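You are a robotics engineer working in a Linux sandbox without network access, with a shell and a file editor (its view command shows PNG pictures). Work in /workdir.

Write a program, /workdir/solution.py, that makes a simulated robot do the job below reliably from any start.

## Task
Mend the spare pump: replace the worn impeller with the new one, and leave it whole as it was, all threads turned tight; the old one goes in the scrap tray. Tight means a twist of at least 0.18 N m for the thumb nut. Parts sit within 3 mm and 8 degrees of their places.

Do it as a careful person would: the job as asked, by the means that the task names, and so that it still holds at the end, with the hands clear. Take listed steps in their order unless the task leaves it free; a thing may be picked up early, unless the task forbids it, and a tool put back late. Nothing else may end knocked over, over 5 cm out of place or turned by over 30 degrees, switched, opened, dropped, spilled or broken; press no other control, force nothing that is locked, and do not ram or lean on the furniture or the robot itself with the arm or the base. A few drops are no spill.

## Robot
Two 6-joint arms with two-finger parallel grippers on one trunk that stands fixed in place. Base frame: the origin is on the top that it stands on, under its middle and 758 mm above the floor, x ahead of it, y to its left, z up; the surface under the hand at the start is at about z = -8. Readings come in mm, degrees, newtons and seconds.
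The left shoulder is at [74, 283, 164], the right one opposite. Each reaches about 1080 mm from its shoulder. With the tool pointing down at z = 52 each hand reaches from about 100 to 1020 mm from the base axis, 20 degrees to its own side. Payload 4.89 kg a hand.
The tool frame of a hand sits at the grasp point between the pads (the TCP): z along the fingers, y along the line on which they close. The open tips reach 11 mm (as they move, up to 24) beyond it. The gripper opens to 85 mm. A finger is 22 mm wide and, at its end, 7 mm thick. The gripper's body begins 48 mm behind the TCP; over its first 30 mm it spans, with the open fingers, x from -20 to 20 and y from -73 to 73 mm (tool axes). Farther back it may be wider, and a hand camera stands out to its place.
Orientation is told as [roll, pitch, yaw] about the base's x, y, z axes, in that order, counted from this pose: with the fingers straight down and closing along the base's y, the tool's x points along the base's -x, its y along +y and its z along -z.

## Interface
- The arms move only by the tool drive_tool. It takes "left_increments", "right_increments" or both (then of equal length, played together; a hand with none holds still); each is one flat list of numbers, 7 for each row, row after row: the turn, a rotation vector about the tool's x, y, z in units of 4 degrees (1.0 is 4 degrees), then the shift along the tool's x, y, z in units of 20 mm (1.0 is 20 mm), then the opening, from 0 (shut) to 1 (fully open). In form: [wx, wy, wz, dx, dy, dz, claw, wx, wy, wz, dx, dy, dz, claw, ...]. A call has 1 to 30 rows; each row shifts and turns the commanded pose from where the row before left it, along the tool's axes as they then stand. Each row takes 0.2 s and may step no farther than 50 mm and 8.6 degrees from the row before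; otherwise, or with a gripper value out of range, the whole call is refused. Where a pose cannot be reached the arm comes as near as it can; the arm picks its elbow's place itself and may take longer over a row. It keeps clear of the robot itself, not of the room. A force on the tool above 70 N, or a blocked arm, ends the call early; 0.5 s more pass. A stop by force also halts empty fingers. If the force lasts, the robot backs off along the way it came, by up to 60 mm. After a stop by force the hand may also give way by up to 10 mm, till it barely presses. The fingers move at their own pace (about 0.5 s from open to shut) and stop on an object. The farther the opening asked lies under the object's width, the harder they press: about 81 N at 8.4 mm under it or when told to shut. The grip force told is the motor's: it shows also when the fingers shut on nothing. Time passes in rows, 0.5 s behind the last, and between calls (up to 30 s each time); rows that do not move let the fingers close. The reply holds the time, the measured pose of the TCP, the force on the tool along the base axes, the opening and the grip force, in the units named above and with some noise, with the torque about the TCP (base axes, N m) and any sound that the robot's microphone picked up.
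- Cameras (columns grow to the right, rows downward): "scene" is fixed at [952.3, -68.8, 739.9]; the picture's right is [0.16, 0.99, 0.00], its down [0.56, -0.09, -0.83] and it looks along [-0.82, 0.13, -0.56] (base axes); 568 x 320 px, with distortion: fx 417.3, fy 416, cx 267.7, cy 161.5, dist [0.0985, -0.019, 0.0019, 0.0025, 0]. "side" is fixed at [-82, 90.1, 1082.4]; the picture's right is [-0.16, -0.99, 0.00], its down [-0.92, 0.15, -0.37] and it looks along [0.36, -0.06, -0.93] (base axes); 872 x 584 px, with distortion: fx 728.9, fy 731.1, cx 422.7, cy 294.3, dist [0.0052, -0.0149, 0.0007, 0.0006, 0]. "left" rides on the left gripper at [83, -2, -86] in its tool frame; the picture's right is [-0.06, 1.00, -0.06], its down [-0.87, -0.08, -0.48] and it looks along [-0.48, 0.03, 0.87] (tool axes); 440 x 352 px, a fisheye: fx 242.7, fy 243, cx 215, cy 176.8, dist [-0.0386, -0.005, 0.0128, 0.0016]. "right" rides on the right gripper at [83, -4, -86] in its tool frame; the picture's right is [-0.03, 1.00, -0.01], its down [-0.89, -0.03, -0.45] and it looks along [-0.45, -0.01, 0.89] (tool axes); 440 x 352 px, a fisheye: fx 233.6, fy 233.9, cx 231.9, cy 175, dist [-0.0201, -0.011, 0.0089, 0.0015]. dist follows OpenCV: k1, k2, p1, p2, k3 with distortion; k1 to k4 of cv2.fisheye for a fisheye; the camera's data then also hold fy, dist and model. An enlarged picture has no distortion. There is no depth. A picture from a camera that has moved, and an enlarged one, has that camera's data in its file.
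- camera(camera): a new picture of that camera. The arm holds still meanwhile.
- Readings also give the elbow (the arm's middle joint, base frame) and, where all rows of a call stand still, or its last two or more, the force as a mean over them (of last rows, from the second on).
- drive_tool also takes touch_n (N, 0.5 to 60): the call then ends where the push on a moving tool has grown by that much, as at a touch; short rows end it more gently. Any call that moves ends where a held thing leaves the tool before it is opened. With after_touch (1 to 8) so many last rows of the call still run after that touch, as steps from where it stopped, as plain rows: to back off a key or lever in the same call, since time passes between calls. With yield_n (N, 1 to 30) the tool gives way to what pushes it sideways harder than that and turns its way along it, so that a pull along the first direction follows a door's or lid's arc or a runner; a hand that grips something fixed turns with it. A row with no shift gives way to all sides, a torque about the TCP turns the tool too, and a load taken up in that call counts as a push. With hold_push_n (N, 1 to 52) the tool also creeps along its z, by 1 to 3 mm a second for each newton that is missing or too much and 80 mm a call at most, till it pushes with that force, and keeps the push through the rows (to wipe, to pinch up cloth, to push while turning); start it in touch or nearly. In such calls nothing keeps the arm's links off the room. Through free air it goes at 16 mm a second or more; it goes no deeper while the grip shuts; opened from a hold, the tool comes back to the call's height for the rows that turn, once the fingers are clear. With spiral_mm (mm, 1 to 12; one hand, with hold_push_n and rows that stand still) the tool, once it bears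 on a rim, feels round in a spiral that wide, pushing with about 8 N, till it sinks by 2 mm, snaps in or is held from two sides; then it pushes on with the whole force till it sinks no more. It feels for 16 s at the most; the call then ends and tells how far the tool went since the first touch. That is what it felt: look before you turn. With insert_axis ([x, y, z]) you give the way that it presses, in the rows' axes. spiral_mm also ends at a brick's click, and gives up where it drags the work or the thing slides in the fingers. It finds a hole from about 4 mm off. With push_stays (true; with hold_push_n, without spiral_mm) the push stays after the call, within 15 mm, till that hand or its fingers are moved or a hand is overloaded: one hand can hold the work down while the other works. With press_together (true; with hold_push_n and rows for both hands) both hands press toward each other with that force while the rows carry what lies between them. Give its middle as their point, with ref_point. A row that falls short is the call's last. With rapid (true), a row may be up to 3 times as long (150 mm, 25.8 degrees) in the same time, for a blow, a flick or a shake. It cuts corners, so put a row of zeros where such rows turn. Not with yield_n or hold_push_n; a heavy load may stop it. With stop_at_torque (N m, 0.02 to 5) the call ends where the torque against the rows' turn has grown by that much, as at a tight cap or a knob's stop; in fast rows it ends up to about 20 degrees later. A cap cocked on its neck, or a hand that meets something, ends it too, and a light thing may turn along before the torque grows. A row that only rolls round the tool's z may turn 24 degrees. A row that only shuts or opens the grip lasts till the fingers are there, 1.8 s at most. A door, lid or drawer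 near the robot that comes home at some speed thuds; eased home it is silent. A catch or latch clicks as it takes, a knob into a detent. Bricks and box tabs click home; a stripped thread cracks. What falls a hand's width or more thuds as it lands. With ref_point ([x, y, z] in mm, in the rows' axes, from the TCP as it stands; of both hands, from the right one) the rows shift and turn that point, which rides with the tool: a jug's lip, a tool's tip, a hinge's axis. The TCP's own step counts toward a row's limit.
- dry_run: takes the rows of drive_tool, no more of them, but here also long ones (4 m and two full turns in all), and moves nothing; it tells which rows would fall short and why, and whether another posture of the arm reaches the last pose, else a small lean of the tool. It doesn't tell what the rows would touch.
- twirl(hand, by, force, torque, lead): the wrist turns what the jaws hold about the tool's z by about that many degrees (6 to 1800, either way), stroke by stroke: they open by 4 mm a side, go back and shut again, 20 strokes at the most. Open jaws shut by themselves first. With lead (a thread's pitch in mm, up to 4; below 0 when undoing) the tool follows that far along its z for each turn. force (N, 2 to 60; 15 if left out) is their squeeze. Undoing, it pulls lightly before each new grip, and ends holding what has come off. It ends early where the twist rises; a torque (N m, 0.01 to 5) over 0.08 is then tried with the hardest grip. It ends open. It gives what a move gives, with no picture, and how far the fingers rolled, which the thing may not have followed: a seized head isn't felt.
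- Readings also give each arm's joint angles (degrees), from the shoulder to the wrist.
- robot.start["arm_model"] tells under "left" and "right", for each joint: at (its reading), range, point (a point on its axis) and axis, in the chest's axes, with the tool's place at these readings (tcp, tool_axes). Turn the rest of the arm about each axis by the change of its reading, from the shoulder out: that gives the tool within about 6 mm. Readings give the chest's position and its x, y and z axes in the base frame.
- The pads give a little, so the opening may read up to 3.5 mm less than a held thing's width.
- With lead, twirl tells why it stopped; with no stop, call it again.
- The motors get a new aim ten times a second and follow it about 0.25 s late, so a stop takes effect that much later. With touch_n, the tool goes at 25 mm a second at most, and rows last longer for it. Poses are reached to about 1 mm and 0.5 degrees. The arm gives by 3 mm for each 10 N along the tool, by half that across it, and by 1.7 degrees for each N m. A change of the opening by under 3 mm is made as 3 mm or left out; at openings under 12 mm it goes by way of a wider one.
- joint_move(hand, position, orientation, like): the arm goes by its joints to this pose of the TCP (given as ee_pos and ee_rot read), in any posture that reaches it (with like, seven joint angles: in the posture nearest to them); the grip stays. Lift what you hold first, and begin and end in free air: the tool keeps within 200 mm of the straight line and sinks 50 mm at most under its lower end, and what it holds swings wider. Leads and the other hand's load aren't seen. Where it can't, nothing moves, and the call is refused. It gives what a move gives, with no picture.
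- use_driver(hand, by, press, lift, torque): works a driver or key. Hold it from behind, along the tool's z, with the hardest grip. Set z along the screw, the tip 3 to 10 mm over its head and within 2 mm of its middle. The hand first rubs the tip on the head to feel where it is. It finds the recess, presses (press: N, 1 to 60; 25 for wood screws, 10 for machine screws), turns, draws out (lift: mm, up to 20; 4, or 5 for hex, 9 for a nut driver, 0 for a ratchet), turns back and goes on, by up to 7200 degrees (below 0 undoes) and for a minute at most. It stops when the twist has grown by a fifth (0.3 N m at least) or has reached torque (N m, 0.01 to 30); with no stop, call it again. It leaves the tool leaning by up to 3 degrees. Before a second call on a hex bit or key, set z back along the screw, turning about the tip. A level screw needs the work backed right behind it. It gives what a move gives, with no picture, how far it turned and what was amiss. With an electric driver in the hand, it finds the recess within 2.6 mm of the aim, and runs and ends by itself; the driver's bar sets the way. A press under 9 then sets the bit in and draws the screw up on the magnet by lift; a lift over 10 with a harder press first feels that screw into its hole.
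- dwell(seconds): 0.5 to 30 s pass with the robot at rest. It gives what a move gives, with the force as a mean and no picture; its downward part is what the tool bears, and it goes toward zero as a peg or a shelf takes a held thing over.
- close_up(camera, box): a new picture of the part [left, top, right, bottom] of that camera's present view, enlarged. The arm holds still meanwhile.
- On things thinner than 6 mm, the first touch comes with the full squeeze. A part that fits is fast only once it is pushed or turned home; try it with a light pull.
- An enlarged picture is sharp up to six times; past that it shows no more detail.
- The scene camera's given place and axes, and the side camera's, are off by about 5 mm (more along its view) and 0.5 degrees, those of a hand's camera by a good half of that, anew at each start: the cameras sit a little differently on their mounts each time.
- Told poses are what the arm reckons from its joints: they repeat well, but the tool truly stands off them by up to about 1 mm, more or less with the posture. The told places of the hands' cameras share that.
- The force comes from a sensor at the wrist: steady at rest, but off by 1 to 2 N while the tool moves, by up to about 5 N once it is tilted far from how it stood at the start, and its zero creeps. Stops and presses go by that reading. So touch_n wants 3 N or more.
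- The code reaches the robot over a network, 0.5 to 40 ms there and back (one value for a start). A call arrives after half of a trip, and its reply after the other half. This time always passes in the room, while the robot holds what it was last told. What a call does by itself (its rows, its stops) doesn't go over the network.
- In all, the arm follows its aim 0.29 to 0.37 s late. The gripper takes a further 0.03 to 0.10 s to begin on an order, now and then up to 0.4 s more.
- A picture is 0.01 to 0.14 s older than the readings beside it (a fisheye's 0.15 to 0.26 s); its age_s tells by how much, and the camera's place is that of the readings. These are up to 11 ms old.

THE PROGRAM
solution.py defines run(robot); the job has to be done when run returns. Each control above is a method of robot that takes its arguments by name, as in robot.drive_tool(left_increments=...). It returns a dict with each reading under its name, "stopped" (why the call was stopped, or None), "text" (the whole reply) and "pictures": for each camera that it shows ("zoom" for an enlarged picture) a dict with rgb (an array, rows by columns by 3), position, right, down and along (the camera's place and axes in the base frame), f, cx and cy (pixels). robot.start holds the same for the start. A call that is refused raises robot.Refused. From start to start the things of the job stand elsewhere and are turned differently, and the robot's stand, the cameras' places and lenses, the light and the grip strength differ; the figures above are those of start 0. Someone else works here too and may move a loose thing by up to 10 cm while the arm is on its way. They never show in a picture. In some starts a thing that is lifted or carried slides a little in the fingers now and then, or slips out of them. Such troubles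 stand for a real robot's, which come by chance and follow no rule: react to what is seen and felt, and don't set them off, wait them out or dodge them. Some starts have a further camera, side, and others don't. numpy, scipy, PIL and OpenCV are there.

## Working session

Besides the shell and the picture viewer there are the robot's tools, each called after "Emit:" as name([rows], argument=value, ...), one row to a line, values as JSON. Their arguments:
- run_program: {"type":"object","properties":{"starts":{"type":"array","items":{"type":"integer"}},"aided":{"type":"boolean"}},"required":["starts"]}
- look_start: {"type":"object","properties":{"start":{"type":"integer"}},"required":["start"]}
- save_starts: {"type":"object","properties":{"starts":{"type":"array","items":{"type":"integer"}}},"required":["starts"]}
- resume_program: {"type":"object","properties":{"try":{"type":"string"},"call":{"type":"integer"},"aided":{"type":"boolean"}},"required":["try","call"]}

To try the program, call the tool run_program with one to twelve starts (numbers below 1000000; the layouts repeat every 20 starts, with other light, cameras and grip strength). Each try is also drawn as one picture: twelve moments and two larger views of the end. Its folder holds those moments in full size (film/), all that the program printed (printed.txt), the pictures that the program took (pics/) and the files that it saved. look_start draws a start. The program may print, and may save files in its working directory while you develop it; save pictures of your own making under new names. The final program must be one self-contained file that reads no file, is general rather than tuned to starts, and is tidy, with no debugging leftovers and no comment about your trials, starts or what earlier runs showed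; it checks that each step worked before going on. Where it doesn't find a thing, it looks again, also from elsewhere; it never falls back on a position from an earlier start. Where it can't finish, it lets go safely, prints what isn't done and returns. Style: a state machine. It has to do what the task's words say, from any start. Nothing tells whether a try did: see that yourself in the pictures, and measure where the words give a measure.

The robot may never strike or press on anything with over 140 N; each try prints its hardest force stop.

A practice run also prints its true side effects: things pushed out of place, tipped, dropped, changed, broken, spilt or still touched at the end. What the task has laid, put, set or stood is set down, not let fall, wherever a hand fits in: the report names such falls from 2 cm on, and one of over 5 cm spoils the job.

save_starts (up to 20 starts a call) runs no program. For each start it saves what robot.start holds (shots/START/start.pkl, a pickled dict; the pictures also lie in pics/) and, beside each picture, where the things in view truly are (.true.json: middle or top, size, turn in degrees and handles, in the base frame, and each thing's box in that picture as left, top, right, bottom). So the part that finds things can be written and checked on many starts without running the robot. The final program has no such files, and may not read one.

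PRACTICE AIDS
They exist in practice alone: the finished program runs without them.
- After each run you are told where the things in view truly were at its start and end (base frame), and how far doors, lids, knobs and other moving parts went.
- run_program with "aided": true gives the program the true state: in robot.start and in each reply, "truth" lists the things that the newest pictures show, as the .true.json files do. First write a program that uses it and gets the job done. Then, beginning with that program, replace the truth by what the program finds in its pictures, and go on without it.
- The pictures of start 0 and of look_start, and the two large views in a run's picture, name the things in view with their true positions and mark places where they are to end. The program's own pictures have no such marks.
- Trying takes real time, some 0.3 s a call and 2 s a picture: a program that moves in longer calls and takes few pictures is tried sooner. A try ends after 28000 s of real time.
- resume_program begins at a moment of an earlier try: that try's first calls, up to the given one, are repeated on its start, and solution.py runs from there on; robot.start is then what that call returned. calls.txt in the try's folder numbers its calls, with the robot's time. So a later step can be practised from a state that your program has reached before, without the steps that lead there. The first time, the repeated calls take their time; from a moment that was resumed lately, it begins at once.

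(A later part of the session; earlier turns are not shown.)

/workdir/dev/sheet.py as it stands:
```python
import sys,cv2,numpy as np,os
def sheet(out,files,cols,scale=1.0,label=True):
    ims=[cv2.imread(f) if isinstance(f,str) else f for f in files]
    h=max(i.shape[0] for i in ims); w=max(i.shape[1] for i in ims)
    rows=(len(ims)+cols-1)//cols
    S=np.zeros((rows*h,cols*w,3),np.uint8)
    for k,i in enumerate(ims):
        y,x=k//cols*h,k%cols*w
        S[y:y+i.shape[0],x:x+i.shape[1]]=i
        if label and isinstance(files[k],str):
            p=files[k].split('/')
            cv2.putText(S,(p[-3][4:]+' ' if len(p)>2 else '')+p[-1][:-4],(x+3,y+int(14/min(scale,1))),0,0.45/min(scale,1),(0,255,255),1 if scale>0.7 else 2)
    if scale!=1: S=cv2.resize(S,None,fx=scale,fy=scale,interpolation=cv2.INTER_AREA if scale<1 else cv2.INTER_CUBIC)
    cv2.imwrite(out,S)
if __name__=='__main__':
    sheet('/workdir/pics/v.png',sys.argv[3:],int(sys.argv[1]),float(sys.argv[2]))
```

Emit:
run_program(starts=[200,201,202,203,204,205,206,207,208,209], aided=false)

```text
start 200: the program ran to its end; ended at 1070 s after 488 calls; force stops 0; side effects: none; picture: runs/040_start200/film.png
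truly, at the start (base frame, mm): spare pump foot middle [226.0, 86.0, 68.0], turned -146.0 degrees; impeller middle [204.0, -75.0, 13.0], turned 151.0 degrees; stage bowl middle [226.0, 86.0, 62.0], turned -146.0 degrees; stage bowl middle [226.0, 86.0, 91.0], turned -146.0 degrees; pump head middle [226.0, 86.0, 125.0], turned -146.0 degrees; thumb nut middle [265.0, 112.0, 135.0], turned 136.0 degrees; thumb nut middle [187.0, 60.0, 133.0], turned -44.0 degrees; scrap top [119.0, -225.0, 4.0], turned 80.0 degrees; spare pump leaflet middle [429.0, -286.0, 118.0], turned -107.0 degrees; grey primer tin middle [577.0, 124.0, 63.0], turned -66.0 degrees
truly, at the end (base frame, mm): spare pump foot middle [229.0, 82.0, 68.0], turned -148.0 degrees; impeller middle [229.0, 83.0, 59.0], turned -144.0 degrees; stage bowl middle [229.0, 82.0, 62.0], turned -149.0 degrees; stage bowl middle [229.0, 82.0, 91.0], turned -148.0 degrees; pump head middle [229.0, 82.0, 125.0], turned -148.0 degrees; thumb nut middle [268.0, 108.0, 132.0], turned -7.0 degrees; thumb nut middle [189.0, 58.0, 132.0], turned -152.0 degrees; worn impeller middle [121.0, -227.0, 17.0], turned 77.0 degrees; scrap top [120.0, -226.0, 4.0], turned 80.0 degrees; pump parts board middle [241.0, 60.0, -4.0], turned -106.0 degrees

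start 201: the program ran to its end; ended at 1181 s after 495 calls; force stops 0; side effects: none; picture: runs/040_start201/film.png
truly, at the start (base frame, mm): spare pump foot middle [225.0, 10.0, 69.0], turned -88.0 degrees; impeller middle [247.0, 119.0, 18.0], turned -31.0 degrees; stage bowl middle [225.0, 10.0, 64.0], turned -88.0 degrees; stage bowl middle [225.0, 10.0, 91.0], turned -88.0 degrees; pump head middle [225.0, 9.0, 124.0], turned -88.0 degrees; thumb nut middle [223.0, 59.0, 132.0], turned -106.0 degrees; thumb nut middle [226.0, -39.0, 130.0], turned -88.0 degrees; scrap top [189.0, -259.0, 9.0], turned -13.0 degrees; spare pump leaflet middle [523.0, -260.0, 124.0], turned -89.0 degrees; sprats tin middle [530.0, 118.0, 47.0], turned -155.0 degrees
truly, at the end (base frame, mm): spare pump foot middle [225.0, 9.0, 69.0], turned -89.0 degrees; impeller middle [225.0, 9.0, 61.0], turned -87.0 degrees; stage bowl middle [225.0, 10.0, 64.0], turned -87.0 degrees; stage bowl middle [225.0, 9.0, 91.0], turned -88.0 degrees; pump head middle [224.0, 9.0, 123.0], turned -90.0 degrees; thumb nut middle [223.0, 59.0, 130.0], turned 85.0 degrees; thumb nut middle [226.0, -40.0, 130.0], turned 67.0 degrees; worn impeller middle [190.0, -261.0, 22.0], turned -98.0 degrees; scrap top [190.0, -260.0, 9.0], turned -13.0 degrees; pump parts board middle [263.0, 43.0, 1.0], turned -96.0 degrees
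set_aside: the left hand did not get to [334.  70. 221.]: stopped in row 4 (left hand): the held thing left the tool; the commanded pose is now the measured one

start 202: the program ran to its end; ended at 1027 s after 451 calls; force stops 0; side effects: none; picture: runs/040_start202/film.png
truly, at the start (base frame, mm): spare pump foot middle [308.0, -80.0, 65.0], turned -85.0 degrees; impeller middle [290.0, 90.0, 13.0], turned 51.0 degrees; stage bowl middle [308.0, -80.0, 60.0], turned -85.0 degrees; stage bowl middle [308.0, -80.0, 86.0], turned -85.0 degrees; pump head middle [308.0, -80.0, 119.0], turned -85.0 degrees; thumb nut middle [303.0, -32.0, 128.0], turned -159.0 degrees; thumb nut middle [312.0, -128.0, 128.0], turned 89.0 degrees; scrap top [232.0, -271.0, 4.0], turned 85.0 degrees; spare pump leaflet middle [539.0, -194.0, 121.0], turned -92.0 degrees; pump parts board middle [290.0, 34.0, -4.0], turned -91.0 degrees; preserve jar middle [601.0, 363.0, 106.0], turned -36.0 degrees
truly, at the end (base frame, mm): spare pump foot middle [309.0, -81.0, 65.0], turned -85.0 degrees; impeller middle [308.0, -81.0, 56.0], turned -22.0 degrees; stage bowl middle [308.0, -81.0, 60.0], turned -84.0 degrees; stage bowl middle [308.0, -81.0, 86.0], turned -86.0 degrees; pump head middle [308.0, -81.0, 119.0], turned -86.0 degrees; thumb nut middle [304.0, -33.0, 126.0], turned -1.0 degrees; thumb nut middle [313.0, -128.0, 126.0], turned -24.0 degrees; worn impeller middle [233.0, -273.0, 17.0], turned -95.0 degrees; scrap top [233.0, -272.0, 4.0], turned 85.0 degrees; pump parts board middle [290.0, 33.0, -4.0], turned -91.0 degrees

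start 203: the program ran to its end; ended at 1030 s after 440 calls; force stops 0; side effects: none; picture: runs/040_start203/film.png
truly, at the start (base frame, mm): spare pump foot middle [240.0, 15.0, 62.0], turned -80.0 degrees; impeller middle [307.0, 235.0, 13.0], turned -66.0 degrees; stage bowl middle [240.0, 15.0, 57.0], turned -80.0 degrees; stage bowl middle [240.0, 15.0, 82.0], turned -80.0 degrees; pump head middle [240.0, 14.0, 114.0], turned -80.0 degrees; thumb nut middle [232.0, 60.0, 121.0], turned 19.0 degrees; thumb nut middle [248.0, -30.0, 120.0], turned -80.0 degrees; scrap top [189.0, -234.0, 4.0], turned -100.0 degrees; spare pump leaflet middle [487.0, -199.0, 115.0], turned -92.0 degrees; pump parts board middle [264.0, 67.0, -3.0], turned -94.0 degrees; preserve jar middle [562.0, 511.0, 102.0], turned 5.0 degrees
truly, at the end (base frame, mm): spare pump foot middle [241.0, 15.0, 62.0], turned -80.0 degrees; impeller middle [240.0, 15.0, 54.0], turned -24.0 degrees; stage bowl middle [240.0, 14.0, 57.0], turned -70.0 degrees; stage bowl middle [240.0, 15.0, 82.0], turned -82.0 degrees; pump head middle [240.0, 15.0, 113.0], turned -79.0 degrees; thumb nut middle [232.0, 60.0, 120.0], turned 78.0 degrees; thumb nut middle [248.0, -30.0, 120.0], turned -46.0 degrees; worn impeller middle [190.0, -235.0, 17.0], turned -97.0 degrees; scrap top [189.0, -235.0, 4.0], turned -100.0 degrees; pump parts board middle [264.0, 67.0, -3.0], turned -94.0 degrees; spare pump leaflet middle [487.0, -199.0, 115.0], turned -92.0 degrees

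start 204: the program ran to its end; ended at 1125 s after 480 calls; force stops 0; side effects: none; picture: runs/040_start204/film.png
truly, at the start (base frame, mm): spare pump foot middle [343.0, 52.0, 68.0], turned -101.0 degrees; impeller middle [272.0, 275.0, 19.0], turned -86.0 degrees; stage bowl middle [343.0, 52.0, 62.0], turned -101.0 degrees; stage bowl middle [343.0, 52.0, 88.0], turned -101.0 degrees; pump head middle [343.0, 52.0, 118.0], turned -101.0 degrees; thumb nut middle [352.0, 98.0, 126.0], turned -177.0 degrees; thumb nut middle [334.0, 7.0, 125.0], turned -101.0 degrees; scrap top [276.0, -163.0, 11.0], turned -179.0 degrees; spare pump leaflet middle [565.0, -152.0, 124.0], turned -97.0 degrees; scrap tray middle [276.0, -163.0, 19.0], turned -179.0 degrees
truly, at the end (base frame, mm): spare pump foot middle [342.0, 51.0, 68.0], turned -99.0 degrees; impeller middle [342.0, 51.0, 59.0], turned -153.0 degrees; stage bowl middle [342.0, 51.0, 62.0], turned -101.0 degrees; stage bowl middle [342.0, 50.0, 88.0], turned -103.0 degrees; pump head middle [342.0, 50.0, 118.0], turned -100.0 degrees; thumb nut middle [349.0, 97.0, 125.0], turned 74.0 degrees; thumb nut middle [335.0, 6.0, 125.0], turned 131.0 degrees; worn impeller middle [277.0, -166.0, 23.0], turned -88.0 degrees; scrap top [277.0, -165.0, 11.0], turned -179.0 degrees; scrap tray middle [277.0, -165.0, 19.0], turned -179.0 degrees; pump parts board middle [326.0, 140.0, 3.0], turned -91.0 degrees

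start 205: the program ran to its end; ended at 919 s after 422 calls; force stops 0; side effects: none; picture: runs/040_start205/film.png
truly, at the start (base frame, mm): spare pump foot middle [352.0, 74.0, 63.0], turned -72.0 degrees; stage bowl middle [351.0, 74.0, 58.0], turned -72.0 degrees; impeller middle [345.0, -113.0, 13.0], turned -58.0 degrees; stage bowl middle [351.0, 74.0, 84.0], turned -72.0 degrees; pump head middle [352.0, 73.0, 116.0], turned -72.0 degrees; thumb nut middle [337.0, 119.0, 124.0], turned 74.0 degrees; thumb nut middle [366.0, 29.0, 122.0], turned -72.0 degrees; scrap top [255.0, -72.0, 4.0], turned -141.0 degrees; spare pump leaflet middle [607.0, -220.0, 119.0], turned -80.0 degrees; sprats tin middle [567.0, 266.0, 42.0], turned -77.0 degrees
truly, at the end (base frame, mm): spare pump foot middle [353.0, 73.0, 63.0], turned -73.0 degrees; stage bowl middle [352.0, 72.0, 58.0], turned -73.0 degrees; impeller middle [352.0, 73.0, 80.0], turned -73.0 degrees; stage bowl middle [353.0, 72.0, 84.0], turned -73.0 degrees; pump head middle [352.0, 72.0, 115.0], turned -73.0 degrees; thumb nut middle [339.0, 118.0, 122.0], turned -124.0 degrees; thumb nut middle [367.0, 28.0, 122.0], turned 9.0 degrees; worn impeller middle [259.0, -75.0, 16.0], turned -84.0 degrees; scrap top [256.0, -72.0, 4.0], turned -141.0 degrees; scrap tray middle [256.0, -72.0, 13.0], turned -141.0 degrees; pump parts board middle [315.0, -8.0, -4.0], turned -81.0 degrees

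start 206: the program ran to its end; ended at 984 s after 412 calls; force stops 0; side effects: none; picture: runs/040_start206/film.png
truly, at the start (base frame, mm): spare pump foot middle [338.0, -107.0, 63.0], turned -91.0 degrees; stage bowl middle [337.0, -107.0, 58.0], turned -91.0 degrees; impeller middle [324.0, 16.0, 14.0], turned 22.0 degrees; stage bowl middle [337.0, -107.0, 83.0], turned -91.0 degrees; pump head middle [337.0, -107.0, 114.0], turned -91.0 degrees; thumb nut middle [338.0, -60.0, 122.0], turned 169.0 degrees; thumb nut middle [337.0, -154.0, 121.0], turned -91.0 degrees; scrap top [238.0, -366.0, 5.0], turned 76.0 degrees; putty carton middle [550.0, 30.0, 88.0], turned 12.0 degrees; spare pump leaflet middle [525.0, -296.0, 118.0], turned -95.0 degrees; pump parts board middle [295.0, -73.0, -2.0], turned -94.0 degrees
truly, at the end (base frame, mm): spare pump foot middle [338.0, -107.0, 63.0], turned -91.0 degrees; stage bowl middle [337.0, -107.0, 58.0], turned -91.0 degrees; impeller middle [338.0, -107.0, 80.0], turned -29.0 degrees; stage bowl middle [337.0, -107.0, 83.0], turned -93.0 degrees; pump head middle [337.0, -107.0, 114.0], turned -91.0 degrees; thumb nut middle [338.0, -60.0, 121.0], turned -77.0 degrees; thumb nut middle [337.0, -154.0, 121.0], turned -27.0 degrees; worn impeller middle [239.0, -367.0, 18.0], turned -98.0 degrees; scrap top [238.0, -366.0, 5.0], turned 76.0 degrees; putty carton middle [550.0, 30.0, 88.0], turned 12.0 degrees; pump parts board middle [296.0, -73.0, -2.0], turned -94.0 degrees
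set_aside: the hand was stopped on its way down: stopped in row 13 (left hand): the held thing left the tool; the commanded pose is now the measured one

start 207: the program ran to its end; ended at 1032 s after 463 calls; force stops 0; side effects: none; picture: runs/040_start207/film.png
truly, at the start (base frame, mm): spare pump foot middle [276.0, -142.0, 68.0], turned -95.0 degrees; impeller middle [273.0, 144.0, 17.0], turned -77.0 degrees; stage bowl middle [275.0, -142.0, 62.0], turned -95.0 degrees; stage bowl middle [275.0, -142.0, 89.0], turned -95.0 degrees; pump head middle [275.0, -142.0, 121.0], turned -95.0 degrees; thumb nut middle [279.0, -92.0, 129.0], turned -83.0 degrees; thumb nut middle [271.0, -192.0, 127.0], turned -95.0 degrees; scrap top [203.0, -313.0, 8.0], turned -175.0 degrees; spare pump leaflet middle [512.0, -241.0, 124.0], turned -97.0 degrees; pump parts board middle [260.0, -21.0, 0.0], turned -93.0 degrees
truly, at the end (base frame, mm): spare pump foot middle [276.0, -143.0, 68.0], turned -95.0 degrees; impeller middle [276.0, -143.0, 59.0], turned -150.0 degrees; stage bowl middle [276.0, -144.0, 62.0], turned -104.0 degrees; stage bowl middle [276.0, -144.0, 89.0], turned -97.0 degrees; pump head middle [276.0, -144.0, 121.0], turned -95.0 degrees; thumb nut middle [280.0, -93.0, 128.0], turned -21.0 degrees; thumb nut middle [271.0, -193.0, 128.0], turned 47.0 degrees; worn impeller middle [203.0, -314.0, 20.0], turned -98.0 degrees; scrap top [203.0, -314.0, 8.0], turned -175.0 degrees; pump parts board middle [261.0, -22.0, 0.0], turned -93.0 degrees

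start 208: the program ran to its end; ended at 1099 s after 468 calls; force stops 0; side effects: none; picture: runs/040_start208/film.png
truly, at the start (base frame, mm): spare pump foot middle [347.0, 30.0, 67.0], turned -111.0 degrees; impeller middle [222.0, 211.0, 14.0], turned 19.0 degrees; stage bowl middle [346.0, 30.0, 61.0], turned -111.0 degrees; stage bowl middle [346.0, 30.0, 89.0], turned -111.0 degrees; pump head middle [346.0, 30.0, 122.0], turned -111.0 degrees; thumb nut middle [364.0, 76.0, 129.0], turned -111.0 degrees; thumb nut middle [329.0, -16.0, 129.0], turned -111.0 degrees; scrap top [330.0, -297.0, 5.0], turned -170.0 degrees; spare pump leaflet middle [582.0, -169.0, 121.0], turned -84.0 degrees; preserve jar middle [587.0, 298.0, 50.0], turned 22.0 degrees; scrap tray middle [330.0, -297.0, 14.0], turned -170.0 degrees; pump parts board middle [313.0, 12.0, -3.0], turned -80.0 degrees; starch bottle middle [493.0, 497.0, 109.0], turned -92.0 degrees
truly, at the end (base frame, mm): spare pump foot middle [346.0, 29.0, 67.0], turned -111.0 degrees; impeller middle [346.0, 29.0, 58.0], turned 8.0 degrees; stage bowl middle [346.0, 28.0, 61.0], turned -110.0 degrees; stage bowl middle [346.0, 28.0, 89.0], turned -110.0 degrees; pump head middle [346.0, 28.0, 122.0], turned -111.0 degrees; thumb nut middle [363.0, 75.0, 129.0], turned 173.0 degrees; thumb nut middle [328.0, -17.0, 129.0], turned 147.0 degrees; worn impeller middle [331.0, -299.0, 18.0], turned -90.0 degrees; scrap top [331.0, -298.0, 5.0], turned -170.0 degrees; pump parts board middle [314.0, 11.0, -3.0], turned -80.0 degrees

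start 209: the program ran to its end; ended at 1248 s after 546 calls; force stops 0; side effects: none; picture: runs/040_start209/film.png
truly, at the start (base frame, mm): spare pump foot middle [319.0, -28.0, 73.0], turned -78.0 degrees; impeller middle [252.0, 221.0, 19.0], turned -84.0 degrees; stage bowl middle [319.0, -28.0, 67.0], turned -78.0 degrees; stage bowl middle [319.0, -28.0, 94.0], turned -78.0 degrees; pump head middle [319.0, -28.0, 128.0], turned -78.0 degrees; thumb nut middle [308.0, 21.0, 135.0], turned -78.0 degrees; thumb nut middle [329.0, -77.0, 135.0], turned -78.0 degrees; scrap top [288.0, -260.0, 10.0], turned 94.0 degrees; spare pump leaflet middle [618.0, -238.0, 127.0], turned -85.0 degrees; pump parts board middle [318.0, 49.0, 2.0], turned -86.0 degrees; scrap tray middle [288.0, -260.0, 19.0], turned 94.0 degrees
truly, at the end (base frame, mm): spare pump foot middle [319.0, -32.0, 73.0], turned -78.0 degrees; impeller middle [318.0, -32.0, 64.0], turned -135.0 degrees; stage bowl middle [318.0, -33.0, 67.0], turned -105.0 degrees; stage bowl middle [318.0, -33.0, 94.0], turned -77.0 degrees; pump head middle [318.0, -33.0, 128.0], turned -78.0 degrees; thumb nut middle [308.0, 17.0, 135.0], turned 164.0 degrees; thumb nut middle [329.0, -81.0, 135.0], turned 143.0 degrees; worn impeller middle [290.0, -266.0, 23.0], turned -91.0 degrees; scrap top [290.0, -264.0, 10.0], turned 94.0 degrees; pump parts board middle [318.0, 45.0, 2.0], turned -86.0 degrees
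set_aside: the hand was stopped on its way down: stopped in row 9 (left hand): the held thing left the tool; the commanded pose is now the measured one
fit_on: the pump head does not go onto its seat
```

View /workdir/runs/040_start209/film.png

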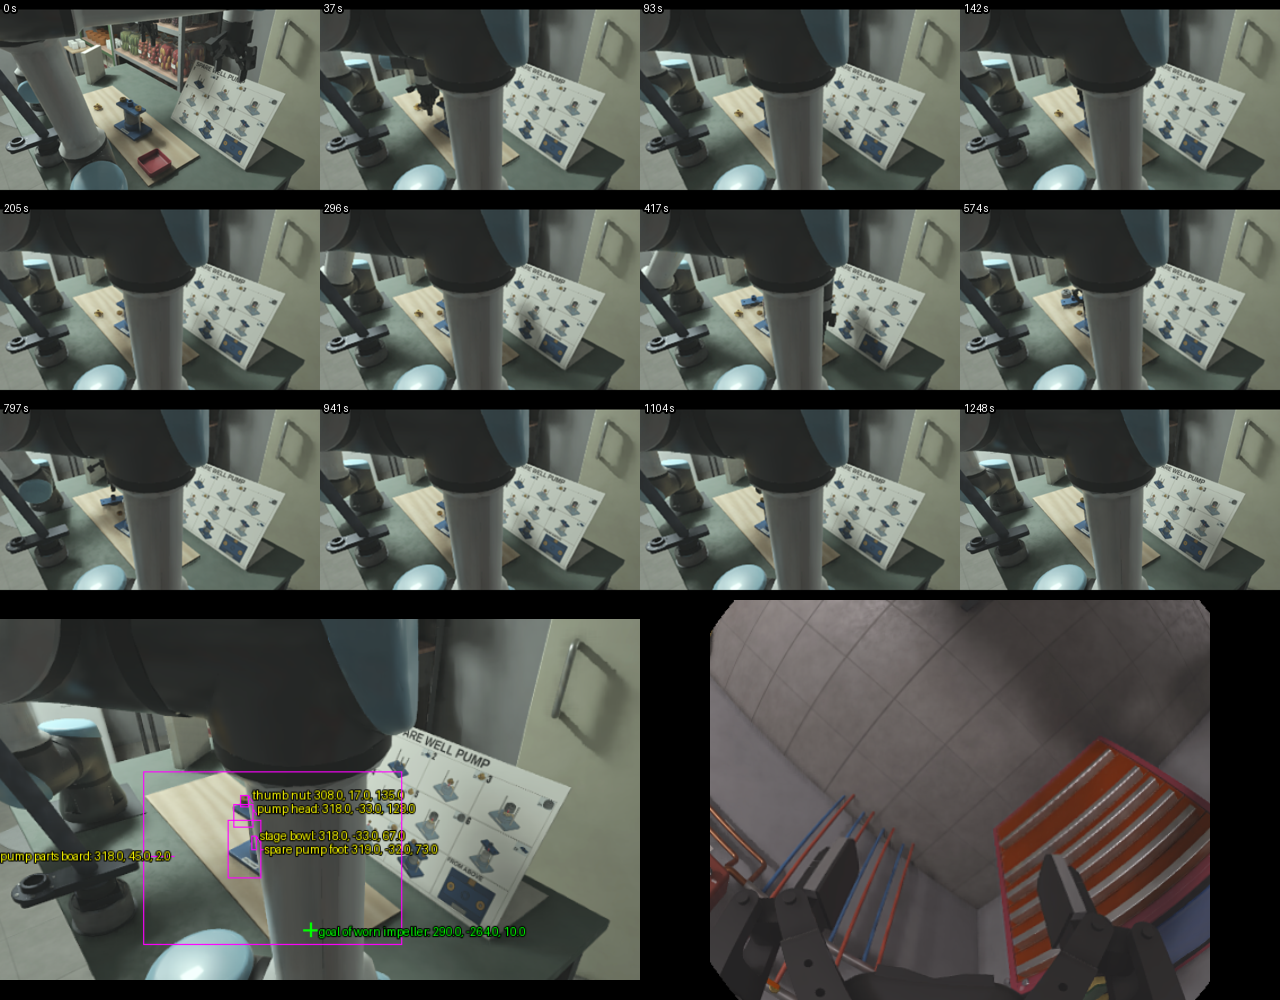

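```bash
cd /workdir && ls runs/040_start209 && cat runs/040_start209/printed.txt && head -3 runs/040_start209/calls.txt | cut -c1-250 && grep -n "spiral\|left the tool" runs/040_start209/calls.txt | cut -c1-220; ls runs/040_start209/pics | wc -l; for i in 200 201 202 203 204 205 206 207 208; do echo $i; cat runs/040_start$i/printed.txt | cut -c1-150; done
```

```text
calls.txt
film
film.png
pics
printed.txt
solution.py
set_aside: the hand was stopped on its way down: stopped in row 9 (left hand): the held thing left the tool; the commanded pose is now the measured one
fit_on: the pump head does not go onto its seat
1 5.6 s drive_tool
2 9.0 s drive_tool
3 9.0 s camera
210
200
201
set_aside: the left hand did not get to [334.  70. 221.]: stopped in row 4 (left hand): the held thing left the tool; the commanded pose is now the me
202
203
204
205
206
set_aside: the hand was stopped on its way down: stopped in row 13 (left hand): the held thing left the tool; the commanded pose is now the measured o
207
208
```

```bash
cd /workdir && awk '$2>560 && $2<900' runs/040_start209/calls.txt | awk '{printf "%s:%s:%s ", $1,int($2),substr($4,1,2)}'; echo; ls runs/040_start209/pics | grep png | tr '\n' ' '; cat dev/sv.py; cat dev/mk.py
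```

```text
224:565:dr 225:569:dr 226:570:dr 227:572:dr 228:574:dr 229:577:dr 230:583:dr 231:583:cl 232:585:dr 233:588:dr 234:590:dr 235:594:dr 236:594:cl 237:595:dr 238:598:dr 239:598:cl 240:600:dr 241:602:dr 242:608:dr 243:612:dr 244:614:dr 245:615:dr 246:617:dr 247:620:dr 248:626:dr 249:626:cl 250:628:dr 251:631:dr 252:632:dr 253:636:dr 254:636:cl 255:638:dr 256:638:cl 257:641:dr 258:641:cl 259:644:dr 260:646:dr 261:646:cl 262:648:dr 263:650:dr 264:655:dr 265:657:dr 266:658:dr 267:660:dr 268:663:dr 269:668:dr 270:668:cl 271:670:dr 272:673:dr 273:675:dr 274:678:dr 275:678:cl 276:680:dr 277:680:cl 278:683:dr 279:683:cl 280:686:dr 281:689:dr 282:689:cl 283:690:dr 284:692:dr 285:698:dr 286:700:dr 287:701:dr 288:703:dr 289:706:dr 290:711:dr 291:711:cl 292:716:dr 293:720:dr 294:721:dr 295:725:dr 296:725:cl 297:728:dr 298:730:dr 299:730:cl 300:732:dr 301:734:dr 302:737:dr 303:739:dr 304:741:dr 305:743:dr 306:744:dr 307:751:dr 308:753:dr 309:755:dr 310:757:dr 311:759:dr 312:764:dr 313:766:dr 314:768:dr 315:768:cl 316:770:dr 317:770:cl 318:773:dr 319:773:cl 320:776:dr 321:782:dr 322:782:cl 323:786:dr 324:788:dr 325:789:dr 326:792:dr 327:797:dr 328:797:cl 329:802:dr 330:806:dr 331:807:dr 332:811:dr 333:811:cl 334:813:dr 335:816:dr 336:816:cl 337:817:dr 338:819:dr 339:823:dr 340:825:dr 341:826:dr 342:828:dr 343:830:dr 344:832:dr 345:834:dr 346:835:dr 347:837:dr 348:844:dr 349:844:cl 350:845:dr 351:847:dr 352:849:dr 353:852:dr 354:852:cl 355:855:dr 356:857:dr 357:857:cl 358:859:dr 359:861:dr 360:867:dr 361:868:dr 362:869:dr 363:871:dr 364:874:dr 365:874:cl 366:876:dr 367:876:cl 368:879:dr 369:879:cl 370:883:dr 371:885:dr 372:887:dr 373:888:dr 374:891:dr 375:893:dr 376:895:dr 377:896:dr 378:899:dr 
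000_left.png 000_right.png 000_scene.png 000_side.png 004_left.png 007_zoom.png 020_zoom.png 023_zoom.png 025_zoom.png 028_zoom.png 029_zoom.png 033_zoom.png 036_zoom.png 037_zoom.png 041_zoom.png 043_zoom.png 052_zoom.png 090_zoom.png 096_zoom.png 104_zoom.png 139_zoom.png 144_zoom.png 153_zoom.png 159_zoom.png 169_zoom.png 175_zoom.png 177_zoom.png 179_zoom.png 181_zoom.png 183_zoom.png 185_zoom.png 195_zoom.png 201_zoom.png 216_zoom.png 219_zoom.png 220_zoom.png 223_zoom.png 225_zoom.png 227_zoom.png 229_zoom.png 232_zoom.png 240_zoom.png 244_zoom.png 249_zoom.png 250_zoom.png 253_zoom.png 259_zoom.png 262_zoom.png 273_zoom.png 278_zoom.png 281_zoom.png 292_zoom.png 297_zoom.png 299_zoom.png 302_zoom.png 305_zoom.png 314_zoom.png 320_zoom.png 322_zoom.png 324_zoom.png 327_zoom.png 336_zoom.png 342_zoom.png 345_zoom.png 362_zoom.png 364_zoom.png 366_zoom.png 369_zoom.png 376_zoom.png 381_zoom.png 384_zoom.png 398_zoom.png 403_zoom.png 406_zoom.png 414_zoom.png 416_zoom.png 418_zoom.png 447_zoom.png 452_zoom.png 454_zoom.png 456_zoom.png 459_zoom.png 468_zoom.png 495_zoom.png 503_zoom.png 512_zoom.png 520_zoom.png 528_zoom.png 536_zoom.png 545_zoom.png 547_zoom.png 549_zoom.png 551_zoom.png 555_zoom.png 563_zoom.png 565_zoom.png 567_zoom.png 569_zoom.png 571_zoom.png 573_zoom.png 577_zoom.png 584_zoom.png 586_zoom.png 588_zoom.png 593_zoom.png """sv.py run cols size call[:k]...   shows saved views"""
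import sys,pickle
sys.path.insert(0,'/workdir/dev')
import mend
from mend import *
from sheet import sheet
np.set_printoptions(precision=2,suppress=True,linewidth=200)
def draw(view,bodies,screens=(),size=400,marks=True):
    k=size/view.rgb.shape[1]
    im=cv2.resize(view.rgb[...,::-1].copy(),None,fx=k,fy=k,interpolation=cv2.INTER_CUBIC if k>1 else cv2.INTER_AREA)
    for b in bodies if marks else ():
        p,px,n=view.visible_edges(b,[*bodies,*screens])
        if not len(p): continue
        sp=max(2.5,.45*view.pixels_per_mm(b.middle)); o,c=view.nearest_edges(px,n,sp)
        for q,oo,cc in zip(px,o,c): cv2.circle(im,(int(((q[0]+.5)*k-.5)*16),int(((q[1]+.5)*k-.5)*16)),14,(0,255,0) if cc>.3 and abs(oo)<.7*sp else (0,0,255),-1,cv2.LINE_AA,4)
    return im
def load(run):
    out=[]
    for n,st,d,b,s in pickle.load(open(f'/workdir/runs/{run}/views.pkl','rb')):
        v=View.__new__(View); v.__dict__.update(d); v._grains={}
        if isinstance(v.rgb,bytes): v.rgb=cv2.imdecode(np.frombuffer(v.rgb,np.uint8),1)
        v.shade=cv2.GaussianBlur(np.log(v.rgb.astype(np.float32)+25),(0,0),0.9)
        out.append((n,st,v,b,s))
    return out
def state(run,call): return pickle.loads(pickle.load(open(f'/workdir/runs/{run}/states.pkl','rb'))[call])[0]
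if __name__=='__main__':
    ims=[]; cols,size=int(sys.argv[1]),int(sys.argv[2])
    for a in sys.argv[3:]:
        if 'start' in a: V=load(a); continue
        for n,st,v,b,s in V:
            if n==int(a.rstrip('n')):
                im=draw(v,b,s,size,not a.endswith('n')); cv2.putText(im,f'{n} {st}',(3,14),0,.45,(0,255,255)); ims.append(im)
    sheet('/workdir/pics/v.png',ims,cols)
"""mk.py [patch.py|-] [run call]"""
import sys,glob,pickle,base64
src=''.join(open(f).read() for f in sorted(glob.glob('/workdir/src/*.py')))
a=sys.argv[1:]; patch=open(a[0]).read() if a and a[0]!='-' else ''
st,call='',0
if len(a)>2: call=int(a[2]); st=base64.b64encode(pickle.load(open(f'/workdir/runs/{a[1]}/states.pkl','rb'))[call]).decode()
compile(src,'mend','exec'); open('/workdir/dev/mend.py','w').write(src)
open('/workdir/solution.py','w').write(f'SRC={src!r}\nPATCH={patch!r}\nSTATE={st!r}\nCALL={call}\n'+open('/workdir/dev/harness.py').read())
```

```bash
cd /workdir && python3 - <<'E'
import sys,cv2
sys.path.insert(0,'dev')
from sheet import sheet
ims=[]
for n in (320,322,324,327,336,342,345,362,364,366,369,376):
    im=cv2.resize(cv2.imread(f'runs/040_start209/pics/{n}_zoom.png'),(320,320),interpolation=cv2.INTER_AREA); cv2.putText(im,str(n),(3,14),0,.5,(0,255,255)); ims.append(im)
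sheet('pics/v.png',ims,4)
E
```

```text
(no output)
```

View /workdir/pics/v.png

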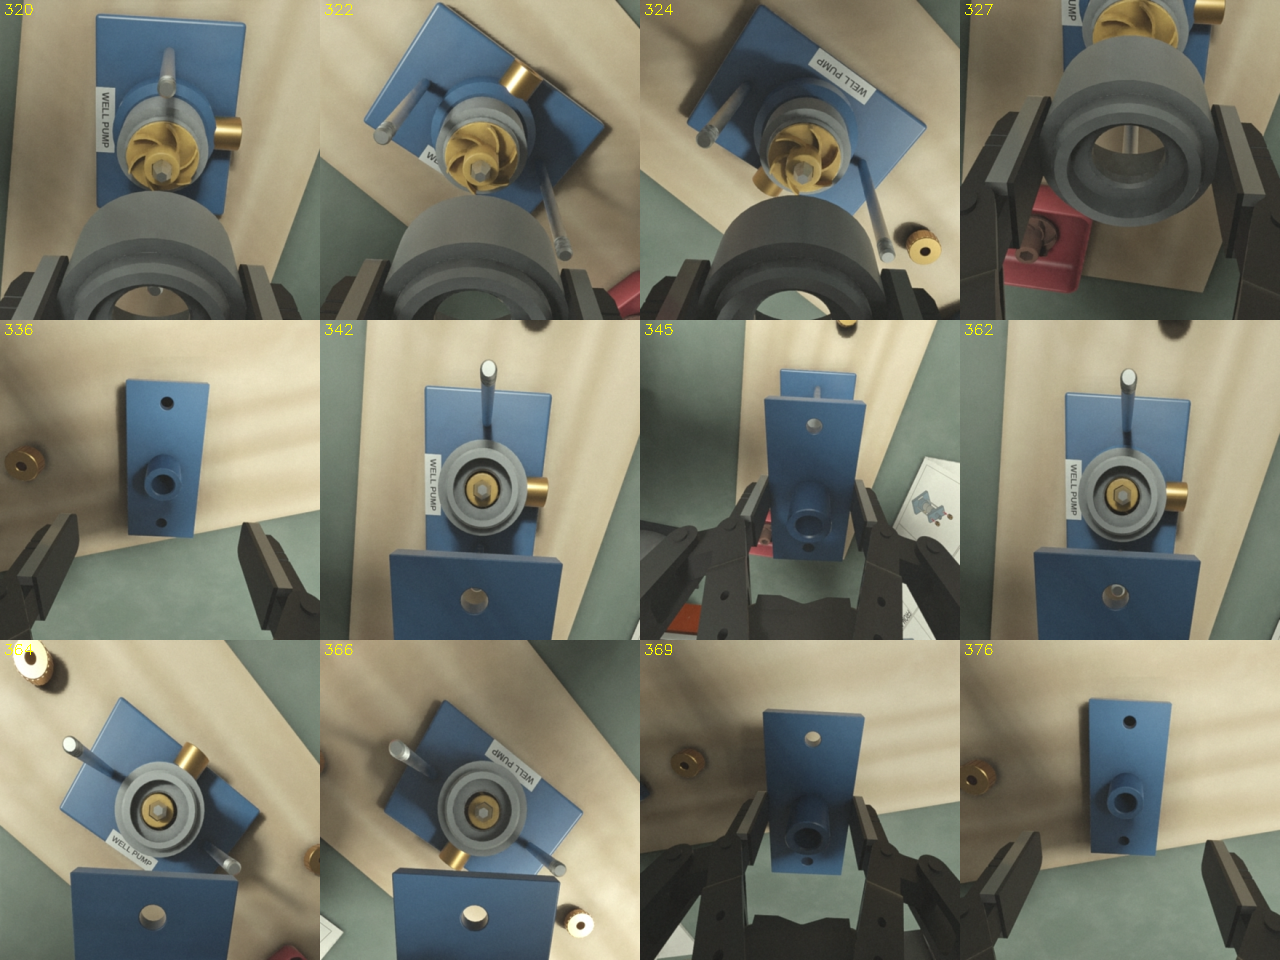

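```bash
cd /workdir && cp solution.py dev/solution_040.py && cat dev/harness.py && cat src/e_arm.py && cat src/c_parts.py
```

```text
import sys, types, pickle, base64, time, traceback
import numpy as np, cv2
np.set_printoptions(precision=2, suppress=True, linewidth=200)
M = types.ModuleType('mend'); sys.modules['mend'] = M
exec(compile(SRC, 'mend', 'exec'), M.__dict__)
TRUTH = {}
class Counted:
    def __init__(s, robot, n): s.__dict__.update(robot=robot, n=n, t=0)
    def __getattr__(s, k):
        f = getattr(s.robot, k)
        if k in ('start', 'Refused'): return f
        def g(**kw):
            s.n += 1; r = f(**kw); s.t = r.get('time_s', s.t)
            if r.get('truth'): TRUTH[s.n] = [{k: v for k, v in t.items() if k in ('name', 'centre', 'yaw', 'tilt')} for t in r['truth']]
            extra = {k: v for k, v in r.items() if not k.startswith(('left_', 'right_', 'chest', 'head pan', 'left joints', 'right joints', 'stopped')) and k not in ('text', 'pictures', 'truth', 'time_s', 'stopped')}
            if r.get('stopped') and 'as was asked' not in r['stopped'] and 'amount asked' not in r['stopped']: M.LOG('      !!', r['stopped'])
            extra.pop('stops so far', 0)
            if extra and k not in ('camera', 'close_up', 'dry_run'): M.LOG('      !', str(extra)[:300])
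            return r
        return g
def run(robot):
    R = Counted(robot, CALL); out = open('log.txt', 'w'); views = []
    def LOG(*a): print(f'[{R.n} {R.t:.0f}]', *[f'{x:.2f}' if isinstance(x, float) else x.replace('stopped in ', '').replace(' (left hand)', '').replace('the force on the tool changed by as much as was asked', 'touch').replace('the torque grew by the amount asked', 'torque').split('; the commanded')[0] if isinstance(x, str) else x for x in a], file=out, flush=True)
    def SHOW(view, bodies, screens=()):
        views.append((R.n, state.__name__, {k: cv2.imencode('.png', v)[1].tobytes() if k == 'rgb' else v for k, v in view.__dict__.items() if k not in ('shade', '_grains')}, bodies, list(screens)))
    M.LOG, M.SHOW = LOG, SHOW
    exec(PATCH, M.__dict__)
    if STATE:
        job, name = pickle.loads(base64.b64decode(STATE))
        for a in (job.arm, job.other_arm):
            a.robot = R
            if 'left_ee_pos' in robot.start: a.reply = robot.start
        state = getattr(job, name)
        K = {k.name: k for k in (M.THUMB_NUT, M.PUMP_HEAD, M.STAGE_BOWL, M.STAGE_IMPELLER)}
        for p in [*job.parts, job.spare, *job.loose]:
            p.kind = K[p.kind.name]
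            if p.body: p.body.shape = p.kind.shape
    else:
        job = M.Job(R); state = job.clear_way
    states = {}
    try:
        while state:
            for a in (job.arm, job.other_arm): a.robot = None
            keep = job.arm.first_view.shade; job.arm.first_view.shade = None
            states[R.n] = pickle.dumps((job, state.__name__))
            job.arm.first_view.shade = keep
            for a in (job.arm, job.other_arm): a.robot = R
            LOG('==', state.__name__, job.part.kind.name if job.part else '')
            state = job.step(state) if hasattr(job, 'step') else state()
        print('END ok', R.n)
    except Exception as e:
        LOG(traceback.format_exc()); print('END', R.n, repr(e))
    pickle.dump(states, open('states.pkl', 'wb')); pickle.dump(views, open('views.pkl', 'wb')); pickle.dump(TRUTH, open('truth.pkl', 'wb'))
# ---------------------------------------------------------------- one arm

FULL_OPENING = 85.0
CAMERA_OFFSET = 83.0                  # from the tool's axis
HAND_LENGTH = 242.0                   # from the wrist's middle to the TCP
WRIST_LINK = 100.0                    # from there to the joint before it
WRIST_NEAR, WRIST_FAR = 250.0, 850.0  # from the arm's base, as seen from above


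class Trouble(Exception):
    """A step did not work out."""


class Arm:
    """Moves one hand. A pose is the TCP and the angles (yaw, pitch, roll); yaw runs on with the wrist, unwrapped."""

    def __init__(self, robot, side):
        self.robot, self.side, self.reply = robot, side, robot.start
        self.sign = 1 if side == "left" else -1
        model = robot.start["arm_model"][side]
        self.base = np.add(model["point"][0], robot.start["chest position"])
        self.wrist_offset = abs(np.dot(np.subtract(model["point"][6], model["point"][0]), model["axis"][1]))
        self.wrist_range = model["range"][6][1] - 6
        self.opening = FULL_OPENING
        self.mount_error = np.zeros(6)
        self.first_view = self._view(robot.start["pictures"][side])

    def read(self, name):
        return self.reply[f"{self.side}_{name}"]

    @property
    def tcp(self):
        return np.array(self.read("ee_pos"), float)

    @property
    def angles(self):
        joints, (roll, pitch, yaw) = self.read("joint angles"), self.read("ee_rot")
        wound = self.sign * (joints[6] - joints[0])
        return np.array([wound + wrap(yaw - wound), pitch, roll])

    @property
    def yaw(self):
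        return self.angles[0]

    @property
    def axes(self):
        return tool_axes(*self.angles)

    @property
    def width(self):
        return self.read("width")

    @property
    def force(self):
        return np.array(self.reply.get(f"{self.side}_mean force", self.read("contact_force")), float)

    @property
    def twist(self):
        return self.read("torque")[2]

    def middle_yaw(self, point):
        """The yaw that has the wrist in the middle of its range with the tool straight down over the point."""
        swing = math.degrees(math.asin(min(1.0, self.wrist_offset / max(apart(point, self.base), 1.0))))
        return bearing(np.subtract(point[:2], self.base[:2])) + self.sign * swing

    def reaches(self, pose):
        axes = tool_axes(*pose[1:])
        wrist, lean = pose[0] - HAND_LENGTH * axes[:, 2], np.linalg.norm(axes[:2, 2])
        return (WRIST_NEAR + 60 * lean < apart(wrist, self.base) < WRIST_FAR - 45 * lean
                and abs(pose[1] - self.middle_yaw(wrist)) < self.wrist_range - 8 - 20 * lean)

    def unwound(self, point, yaw, pitch=0.0):
        """The pose, with its yaw changed by whole turns to lie in the wrist's range."""
        middle = self.middle_yaw(point - HAND_LENGTH * tool_axes(yaw, pitch)[:, 2])
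        return point, middle + wrap(yaw - middle), pitch

    def upright(self, pose):
        """The pose with the hand swung straight down under its wrist, and the TCP as high as before."""
        return at_height(pose[0] - HAND_LENGTH * tool_axes(*pose[1:])[:, 2], pose[0][2]), pose[1]

    def balls(self, pose, width):
        """Balls (x, y, z, radius) that fill the hand at that pose, and the wrist if the hand leans."""
        axes, own = tool_axes(*pose[1:]), hand_balls(width)
        balls = np.c_[pose[0] + own[:, :3] @ axes.T, own[:, 3]]
        if axes[2, 2] < -0.99:
            return balls
        wrist = pose[0] - HAND_LENGTH * axes[:, 2]
        across = heading(self.middle_yaw(wrist) + 90)
        joint = wrist + WRIST_LINK * unit(np.cross(across, axes[:, 2]))
        return np.vstack([balls, [*(wrist + 55 * axes[:, 2]), 45], [*wrist, 55], [*joint, 55],
                          [*(joint + self.sign * self.wrist_offset * across), 55]])

    def rows(self, *legs, step=40.0, turn=8.0):
        """Rows for legs of (shift, change of the angles, opening or None), in base axes, from the present pose."""
        angles, rows = self.angles, []
        for shift, change, opening in legs:
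            if opening is not None:
                self.opening = float(np.clip(opening, 0, FULL_OPENING))
            count = max(1, math.ceil(np.linalg.norm(shift) / step), math.ceil(np.linalg.norm(change) / turn))
            for _ in range(count):
                before, angles = tool_axes(*angles), angles + np.divide(change, count)
                rotation = np.degrees(cv2.Rodrigues(before.T @ tool_axes(*angles))[0].ravel())
                rows.append([*(rotation / 4), *(before.T @ shift / count / 20), self.opening / FULL_OPENING])
        return rows

    def still(self, count, opening=None):
        return self.rows(*[(np.zeros(3), np.zeros(3), opening)] * count)

    def shifting(self, shift, step=15.0):
        return self.rows((shift, np.zeros(3), None), step=step)

    def rolling(self, angle, pace=23.9, lead=0.0):
        """Rows that turn the wrist counter-clockwise as seen from above, rising by the lead with each turn."""
        count = max(1, math.ceil(abs(angle) / pace))
        return [[0, 0, -angle / count / 4, 0, 0, -angle / count / 360 * lead / 20, self.opening / FULL_OPENING]] * count

    def swaying(self, shift, angle, step):
        """Rows that shift the hand while the wrist twists to and fro by the angle."""
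        count = math.ceil(np.linalg.norm(shift) / step / 4)
        return self.rows(*[(shift / count / 4, (side * angle, 0, 0), None) for side in (1, -1, -1, 1) * count])

    def _call(self, control, **arguments):
        try:
            return getattr(self.robot, control)(**arguments)
        except self.robot.Refused as refusal:
            raise Trouble(f"the robot refused {control}: {refusal}") from refusal

    def drive(self, rows, **options):
        """Play the rows; returns why they were stopped, or None."""
        for start in range(0, len(rows), 28):
            flat = [round(float(number), 6) for row in rows[start:start + 28] for number in row]
            self.reply = self._call("drive_tool", **{f"{self.side}_increments": flat}, **options)
            if self.reply["stopped"]:
                break
        return self.reply["stopped"]

    def legs(self, poses, opening=None):
        point, angles, legs = self.tcp, self.angles, []
        for goal, *turn in poses:
            aim = np.array([*turn, 0.0, 0.0][:3], float)
            legs.append((goal - point, aim - angles, opening))
            point, angles = np.asarray(goal, float), aim
        return legs

    def move(self, *poses, opening=None, rest=0):
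        """Go through free air by way of poses (point, yaw[, pitch[, roll]])."""
        goal, yaw = poses[-1][:2]
        pausing = [pose for pose in poses for _ in range(2)][:-1]
        rows = self.rows(*self.legs(pausing, opening), step=40.0, turn=20.0)
        stopped = self.drive(rows + self.still(rest), rapid=True)
        if not stopped and np.linalg.norm(self.tcp - goal) > 2:
            stopped = self.drive(self.rows(*self.legs(poses[-1:])) + self.still(rest))
        if stopped or np.linalg.norm(self.tcp - goal) > 8 or abs(self.yaw - yaw) > 5:
            raise Trouble(f"the {self.side} hand did not get to {np.round(goal)}: {stopped or 'it fell short'}")

    def feel_to(self, pose, touch, step=5.0, rest=0):
        """Go to the pose, but stop at a push of so many newtons; returns how far the hand stayed above it."""
        self.drive(self.rows(*self.legs([pose]), step=step, turn=2.0) + self.still(rest), touch_n=touch)
        return self.tcp[2] - pose[0][2]

    def shift(self, shift, step=5.0, rest=0, **options):
        """Shift the aim of the hand from where it is now, whatever the hand is touching."""
        return self.drive(self.shifting(shift, step) + self.still(rest), **options)

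    def set_opening(self, opening, rest=0):
        self.drive(self.still(1 + rest, opening))

    def _view(self, picture):
        return View(picture, self.tcp, self.axes, self.width).mount(self.mount_error)

    def look(self):
        return self._view(self._call("camera", camera=self.side)["pictures"][self.side])

    def look_at(self, point, radius):
        """An enlarged picture of what lies within the radius of the point."""
        lens = self.first_view
        point = lens.fingers.to_world((point - self.tcp) @ self.axes)
        half = min(max(radius * lens.pixels_per_mm(point), 30), lens.size.min() / 2 - 1)
        middle = np.clip(lens.project(point), half, lens.size - half)
        box = [int(number) for number in (*(middle - half), *(middle + half))]
        return self._view(self._call("close_up", camera=self.side, box=box)["pictures"]["zoom"])


# ---------------------------------------------------------------- the parts, at their usual size in mm

ROD_X = 47.9           # tie rods, either side of the shaft
BOWL_RADIUS = 25.75
ROD_TOP = 129.8
SHAFT_TOP = 105.4
STAGE_SEATS = (43.1, 70.05)
HEAD_SEAT = 97.0
NUT_SEAT = 117.9
PUMP_TOP = 141.0
TRAY_FLOOR = 4.0
BOARD_THICKNESS = 8.0
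PITCH = 1.26           # of the tie rods' thread


def vane_edges():
    radii = np.arange(10.5, 18.6, 1.0)
    sides = (np.interp(radii, (10, 14, 19), angles) for angles in ((13, 30.5, 54), (4.5, 25, 48.7)))
    return [np.array([r * heading(a + 60 * k) + 16 * UP for r, a in zip(radii, side)])
            for side in sides for k in range(6)]


FOOT = Shape(
    2.5,
    Prism(rectangle(69, 48.3), 0, 13.2, shows=("high",)),
    Prism(Circle(33), 13.2, 37.5, shows=("high", "flanks")),
    Prism(Circle(27.4), 37.5, 43.2, shows=("high",)),
    Prism(Circle(21.2), 43.2, 46.7, (Circle(16.4),), ("high",)),
    Prism(Circle(19.9), 46.7, 49, (Circle(16.4),), ("high",)),
    Prism(Circle(5.3), 43.2, 101, shows=()),
    Prism(hexagon(2.4), 101, SHAFT_TOP, shows=("high",)),
    *(Prism(Circle(3.6, x), 13.2, ROD_TOP - 1.5, shows=("flanks",)) for x in (-ROD_X, ROD_X)),
    *(Prism(Circle(2.6, x), ROD_TOP - 1.5, ROD_TOP, shows=("high",)) for x in (-ROD_X, ROD_X)))
IMPELLER = Shape(
    1.5,
    Prism(Circle(15), 0, 7, (hexagon(4.95),)),
    Prism(Circle(19.7), 7, 9.5, (hexagon(4.95),)),
    Prism(Circle(9), 9.5, 16, (hexagon(4.95),), ()),
    Prism(Circle(8.9), 16, 26.1, (hexagon(4.95),)),
    ridges=vane_edges())
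BOWL = Shape(
    2.0,
    Prism(Circle(BOWL_RADIUS), 0, 23, (Circle(21.7),)),
    Prism(Circle(BOWL_RADIUS), 23, 25.7, (Circle(10.4),)),
    Prism(Circle(BOWL_RADIUS), 25.7, 26.9, (Circle(11.3),), ("high",)),
    Prism(Circle(21.2), 26.9, 30.5, (Circle(16.4),), ("high",)),
    Prism(Circle(19.8), 30.5, 32.6, (Circle(16.4),), ("high",)))
HEAD = Shape(
    2.0,
    Prism(Circle(BOWL_RADIUS), 0, 11.5, (Circle(21.8),)),
    Prism(rectangle(61.5, 26.5), 11.5, 20.5, (Circle(4.5, -ROD_X), Circle(4.5, ROD_X))),
    Prism(Circle(11.8), 20.5, 44.0, (Circle(7.4),), ("high", "flanks")))
NUT = Shape(
    1.2,
    Prism(Circle(7.5), 0, 4.8, (Circle(4.05),)),
    Prism(Circle(12.35), 4.8, 15.3, (Circle(4.05),)),
    Prism(Circle(11.85), 15.3, 16.1, (Circle(4.5),), ("high",)))
TRAY = Shape(5.0, Prism(rectangle(50, 50), 0, 27, (rectangle(42, 42),), ()))


@dataclass
class Kind:
    """How one kind of part is handled."""
    name: str
    shape: Shape
    radius: float      # of the room that it needs
    width: float       # where the pads take it when it stands upright
    tips: float        # height of the fingertips above its underside then
    girth: float       # its width for a leaning hand, which takes it by the waist
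    waist: float
    entry: float       # height on the pump at which its underside begins to thread on
    play: float        # how many degrees it may be twisted to and fro there
    rests: tuple = ()  # tilts at which it can lie once it has toppled, each with its turn about its own axis
    symmetry: int = 0  # the turn after which it looks and fits the same; 0 if it is round
    facing: int = 0    # the hand's yaw, from the part's, that lays the pads on its flats
    same_way: bool = False  # whether it goes back turned as it was


THUMB_NUT = Kind("thumb nut", NUT, radius=13, width=24.7, tips=5.0, girth=24.7, waist=10.0,
                 entry=ROD_TOP, play=4.0, rests=((180, 0), (90, 0), (45, 0)))
PUMP_HEAD = Kind("pump head", HEAD, radius=67, width=53.0, tips=9.5, girth=53.0, waist=16.0,
                 entry=ROD_TOP - 11.5, play=0.5, rests=((180, 0), (122, 90), (90, 90), (155, 0)),
                 symmetry=180, same_way=True)
HEAD_BY_PIPE = replace(PUMP_HEAD, girth=23.6, waist=36.0)              # when it lies on its side
HEAD_BY_SKIRT = replace(PUMP_HEAD, girth=51.5, waist=-5.0, facing=90)  # when it lies upside down
STAGE_BOWL = Kind("stage bowl", BOWL, radius=26, width=51.5, tips=12.0, girth=51.5, waist=14.0,
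                  entry=SHAFT_TOP, play=2.0, rests=((180, 0), (90, 0)), same_way=True)
STAGE_IMPELLER = Kind("impeller", IMPELLER, radius=20, width=17.0, tips=17.2, girth=39.4, waist=9.5,
                      entry=SHAFT_TOP, play=4.0, rests=((180, 0), (90, 0), (135, 0), (56, 0)),
                      symmetry=60, facing=30)


@dataclass(eq=False)
class Part:
    kind: Kind
    seat: np.ndarray    # where it belongs, in the foot's own frame
    slack: float = 0.0  # how far above that it sits
    body: Body = None   # where it was last seen off the pump
    tint: float = None  # of an impeller
    holds: int = 0      # how many times in a row a nut has held the twist
    margin: float = 2   # the least gap that the hand is to keep from other things when it takes the part
    setbacks: int = 0


def pump_parts():
    """The parts that stand on the foot, in the order of assembly."""
    stages = [Part(kind, seat * UP) for seat in STAGE_SEATS for kind in (STAGE_IMPELLER, STAGE_BOWL)]
    nuts = [Part(THUMB_NUT, np.array([x, 0.0, NUT_SEAT]), slack=1.0) for x in (-ROD_X, ROD_X)]
    return [*stages, Part(PUMP_HEAD, HEAD_SEAT * UP), *nuts]


def assembled(foot, parts):
    """The foot with those of the parts on it that can be seen."""
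    shown = [part for part in parts if part.kind is not STAGE_IMPELLER or part in parts[-2:]]
    return replace(foot, riders=tuple(
        Body(part.kind.shape, part.seat * foot.scale + part.slack * UP, np.eye(3), foot.scale) for part in shown))


def sized(wide, tall):
    return np.array([wide, wide, tall], float)
```

```bash
cd /workdir && python3 dev/mk.py && grep -h "WIGGLED\|does not go onto" runs/03[5-9]_*/log.txt | wc -l; grep -l "WIGGLED" runs/03[5-9]_*/log.txt; grep -h "== fit_on pump head" runs/03[5-9]_*/log.txt | wc -l
```

```text
3
runs/035_start107/log.txt
runs/035_start111/log.txt
runs/039_start140/log.txt
36
```

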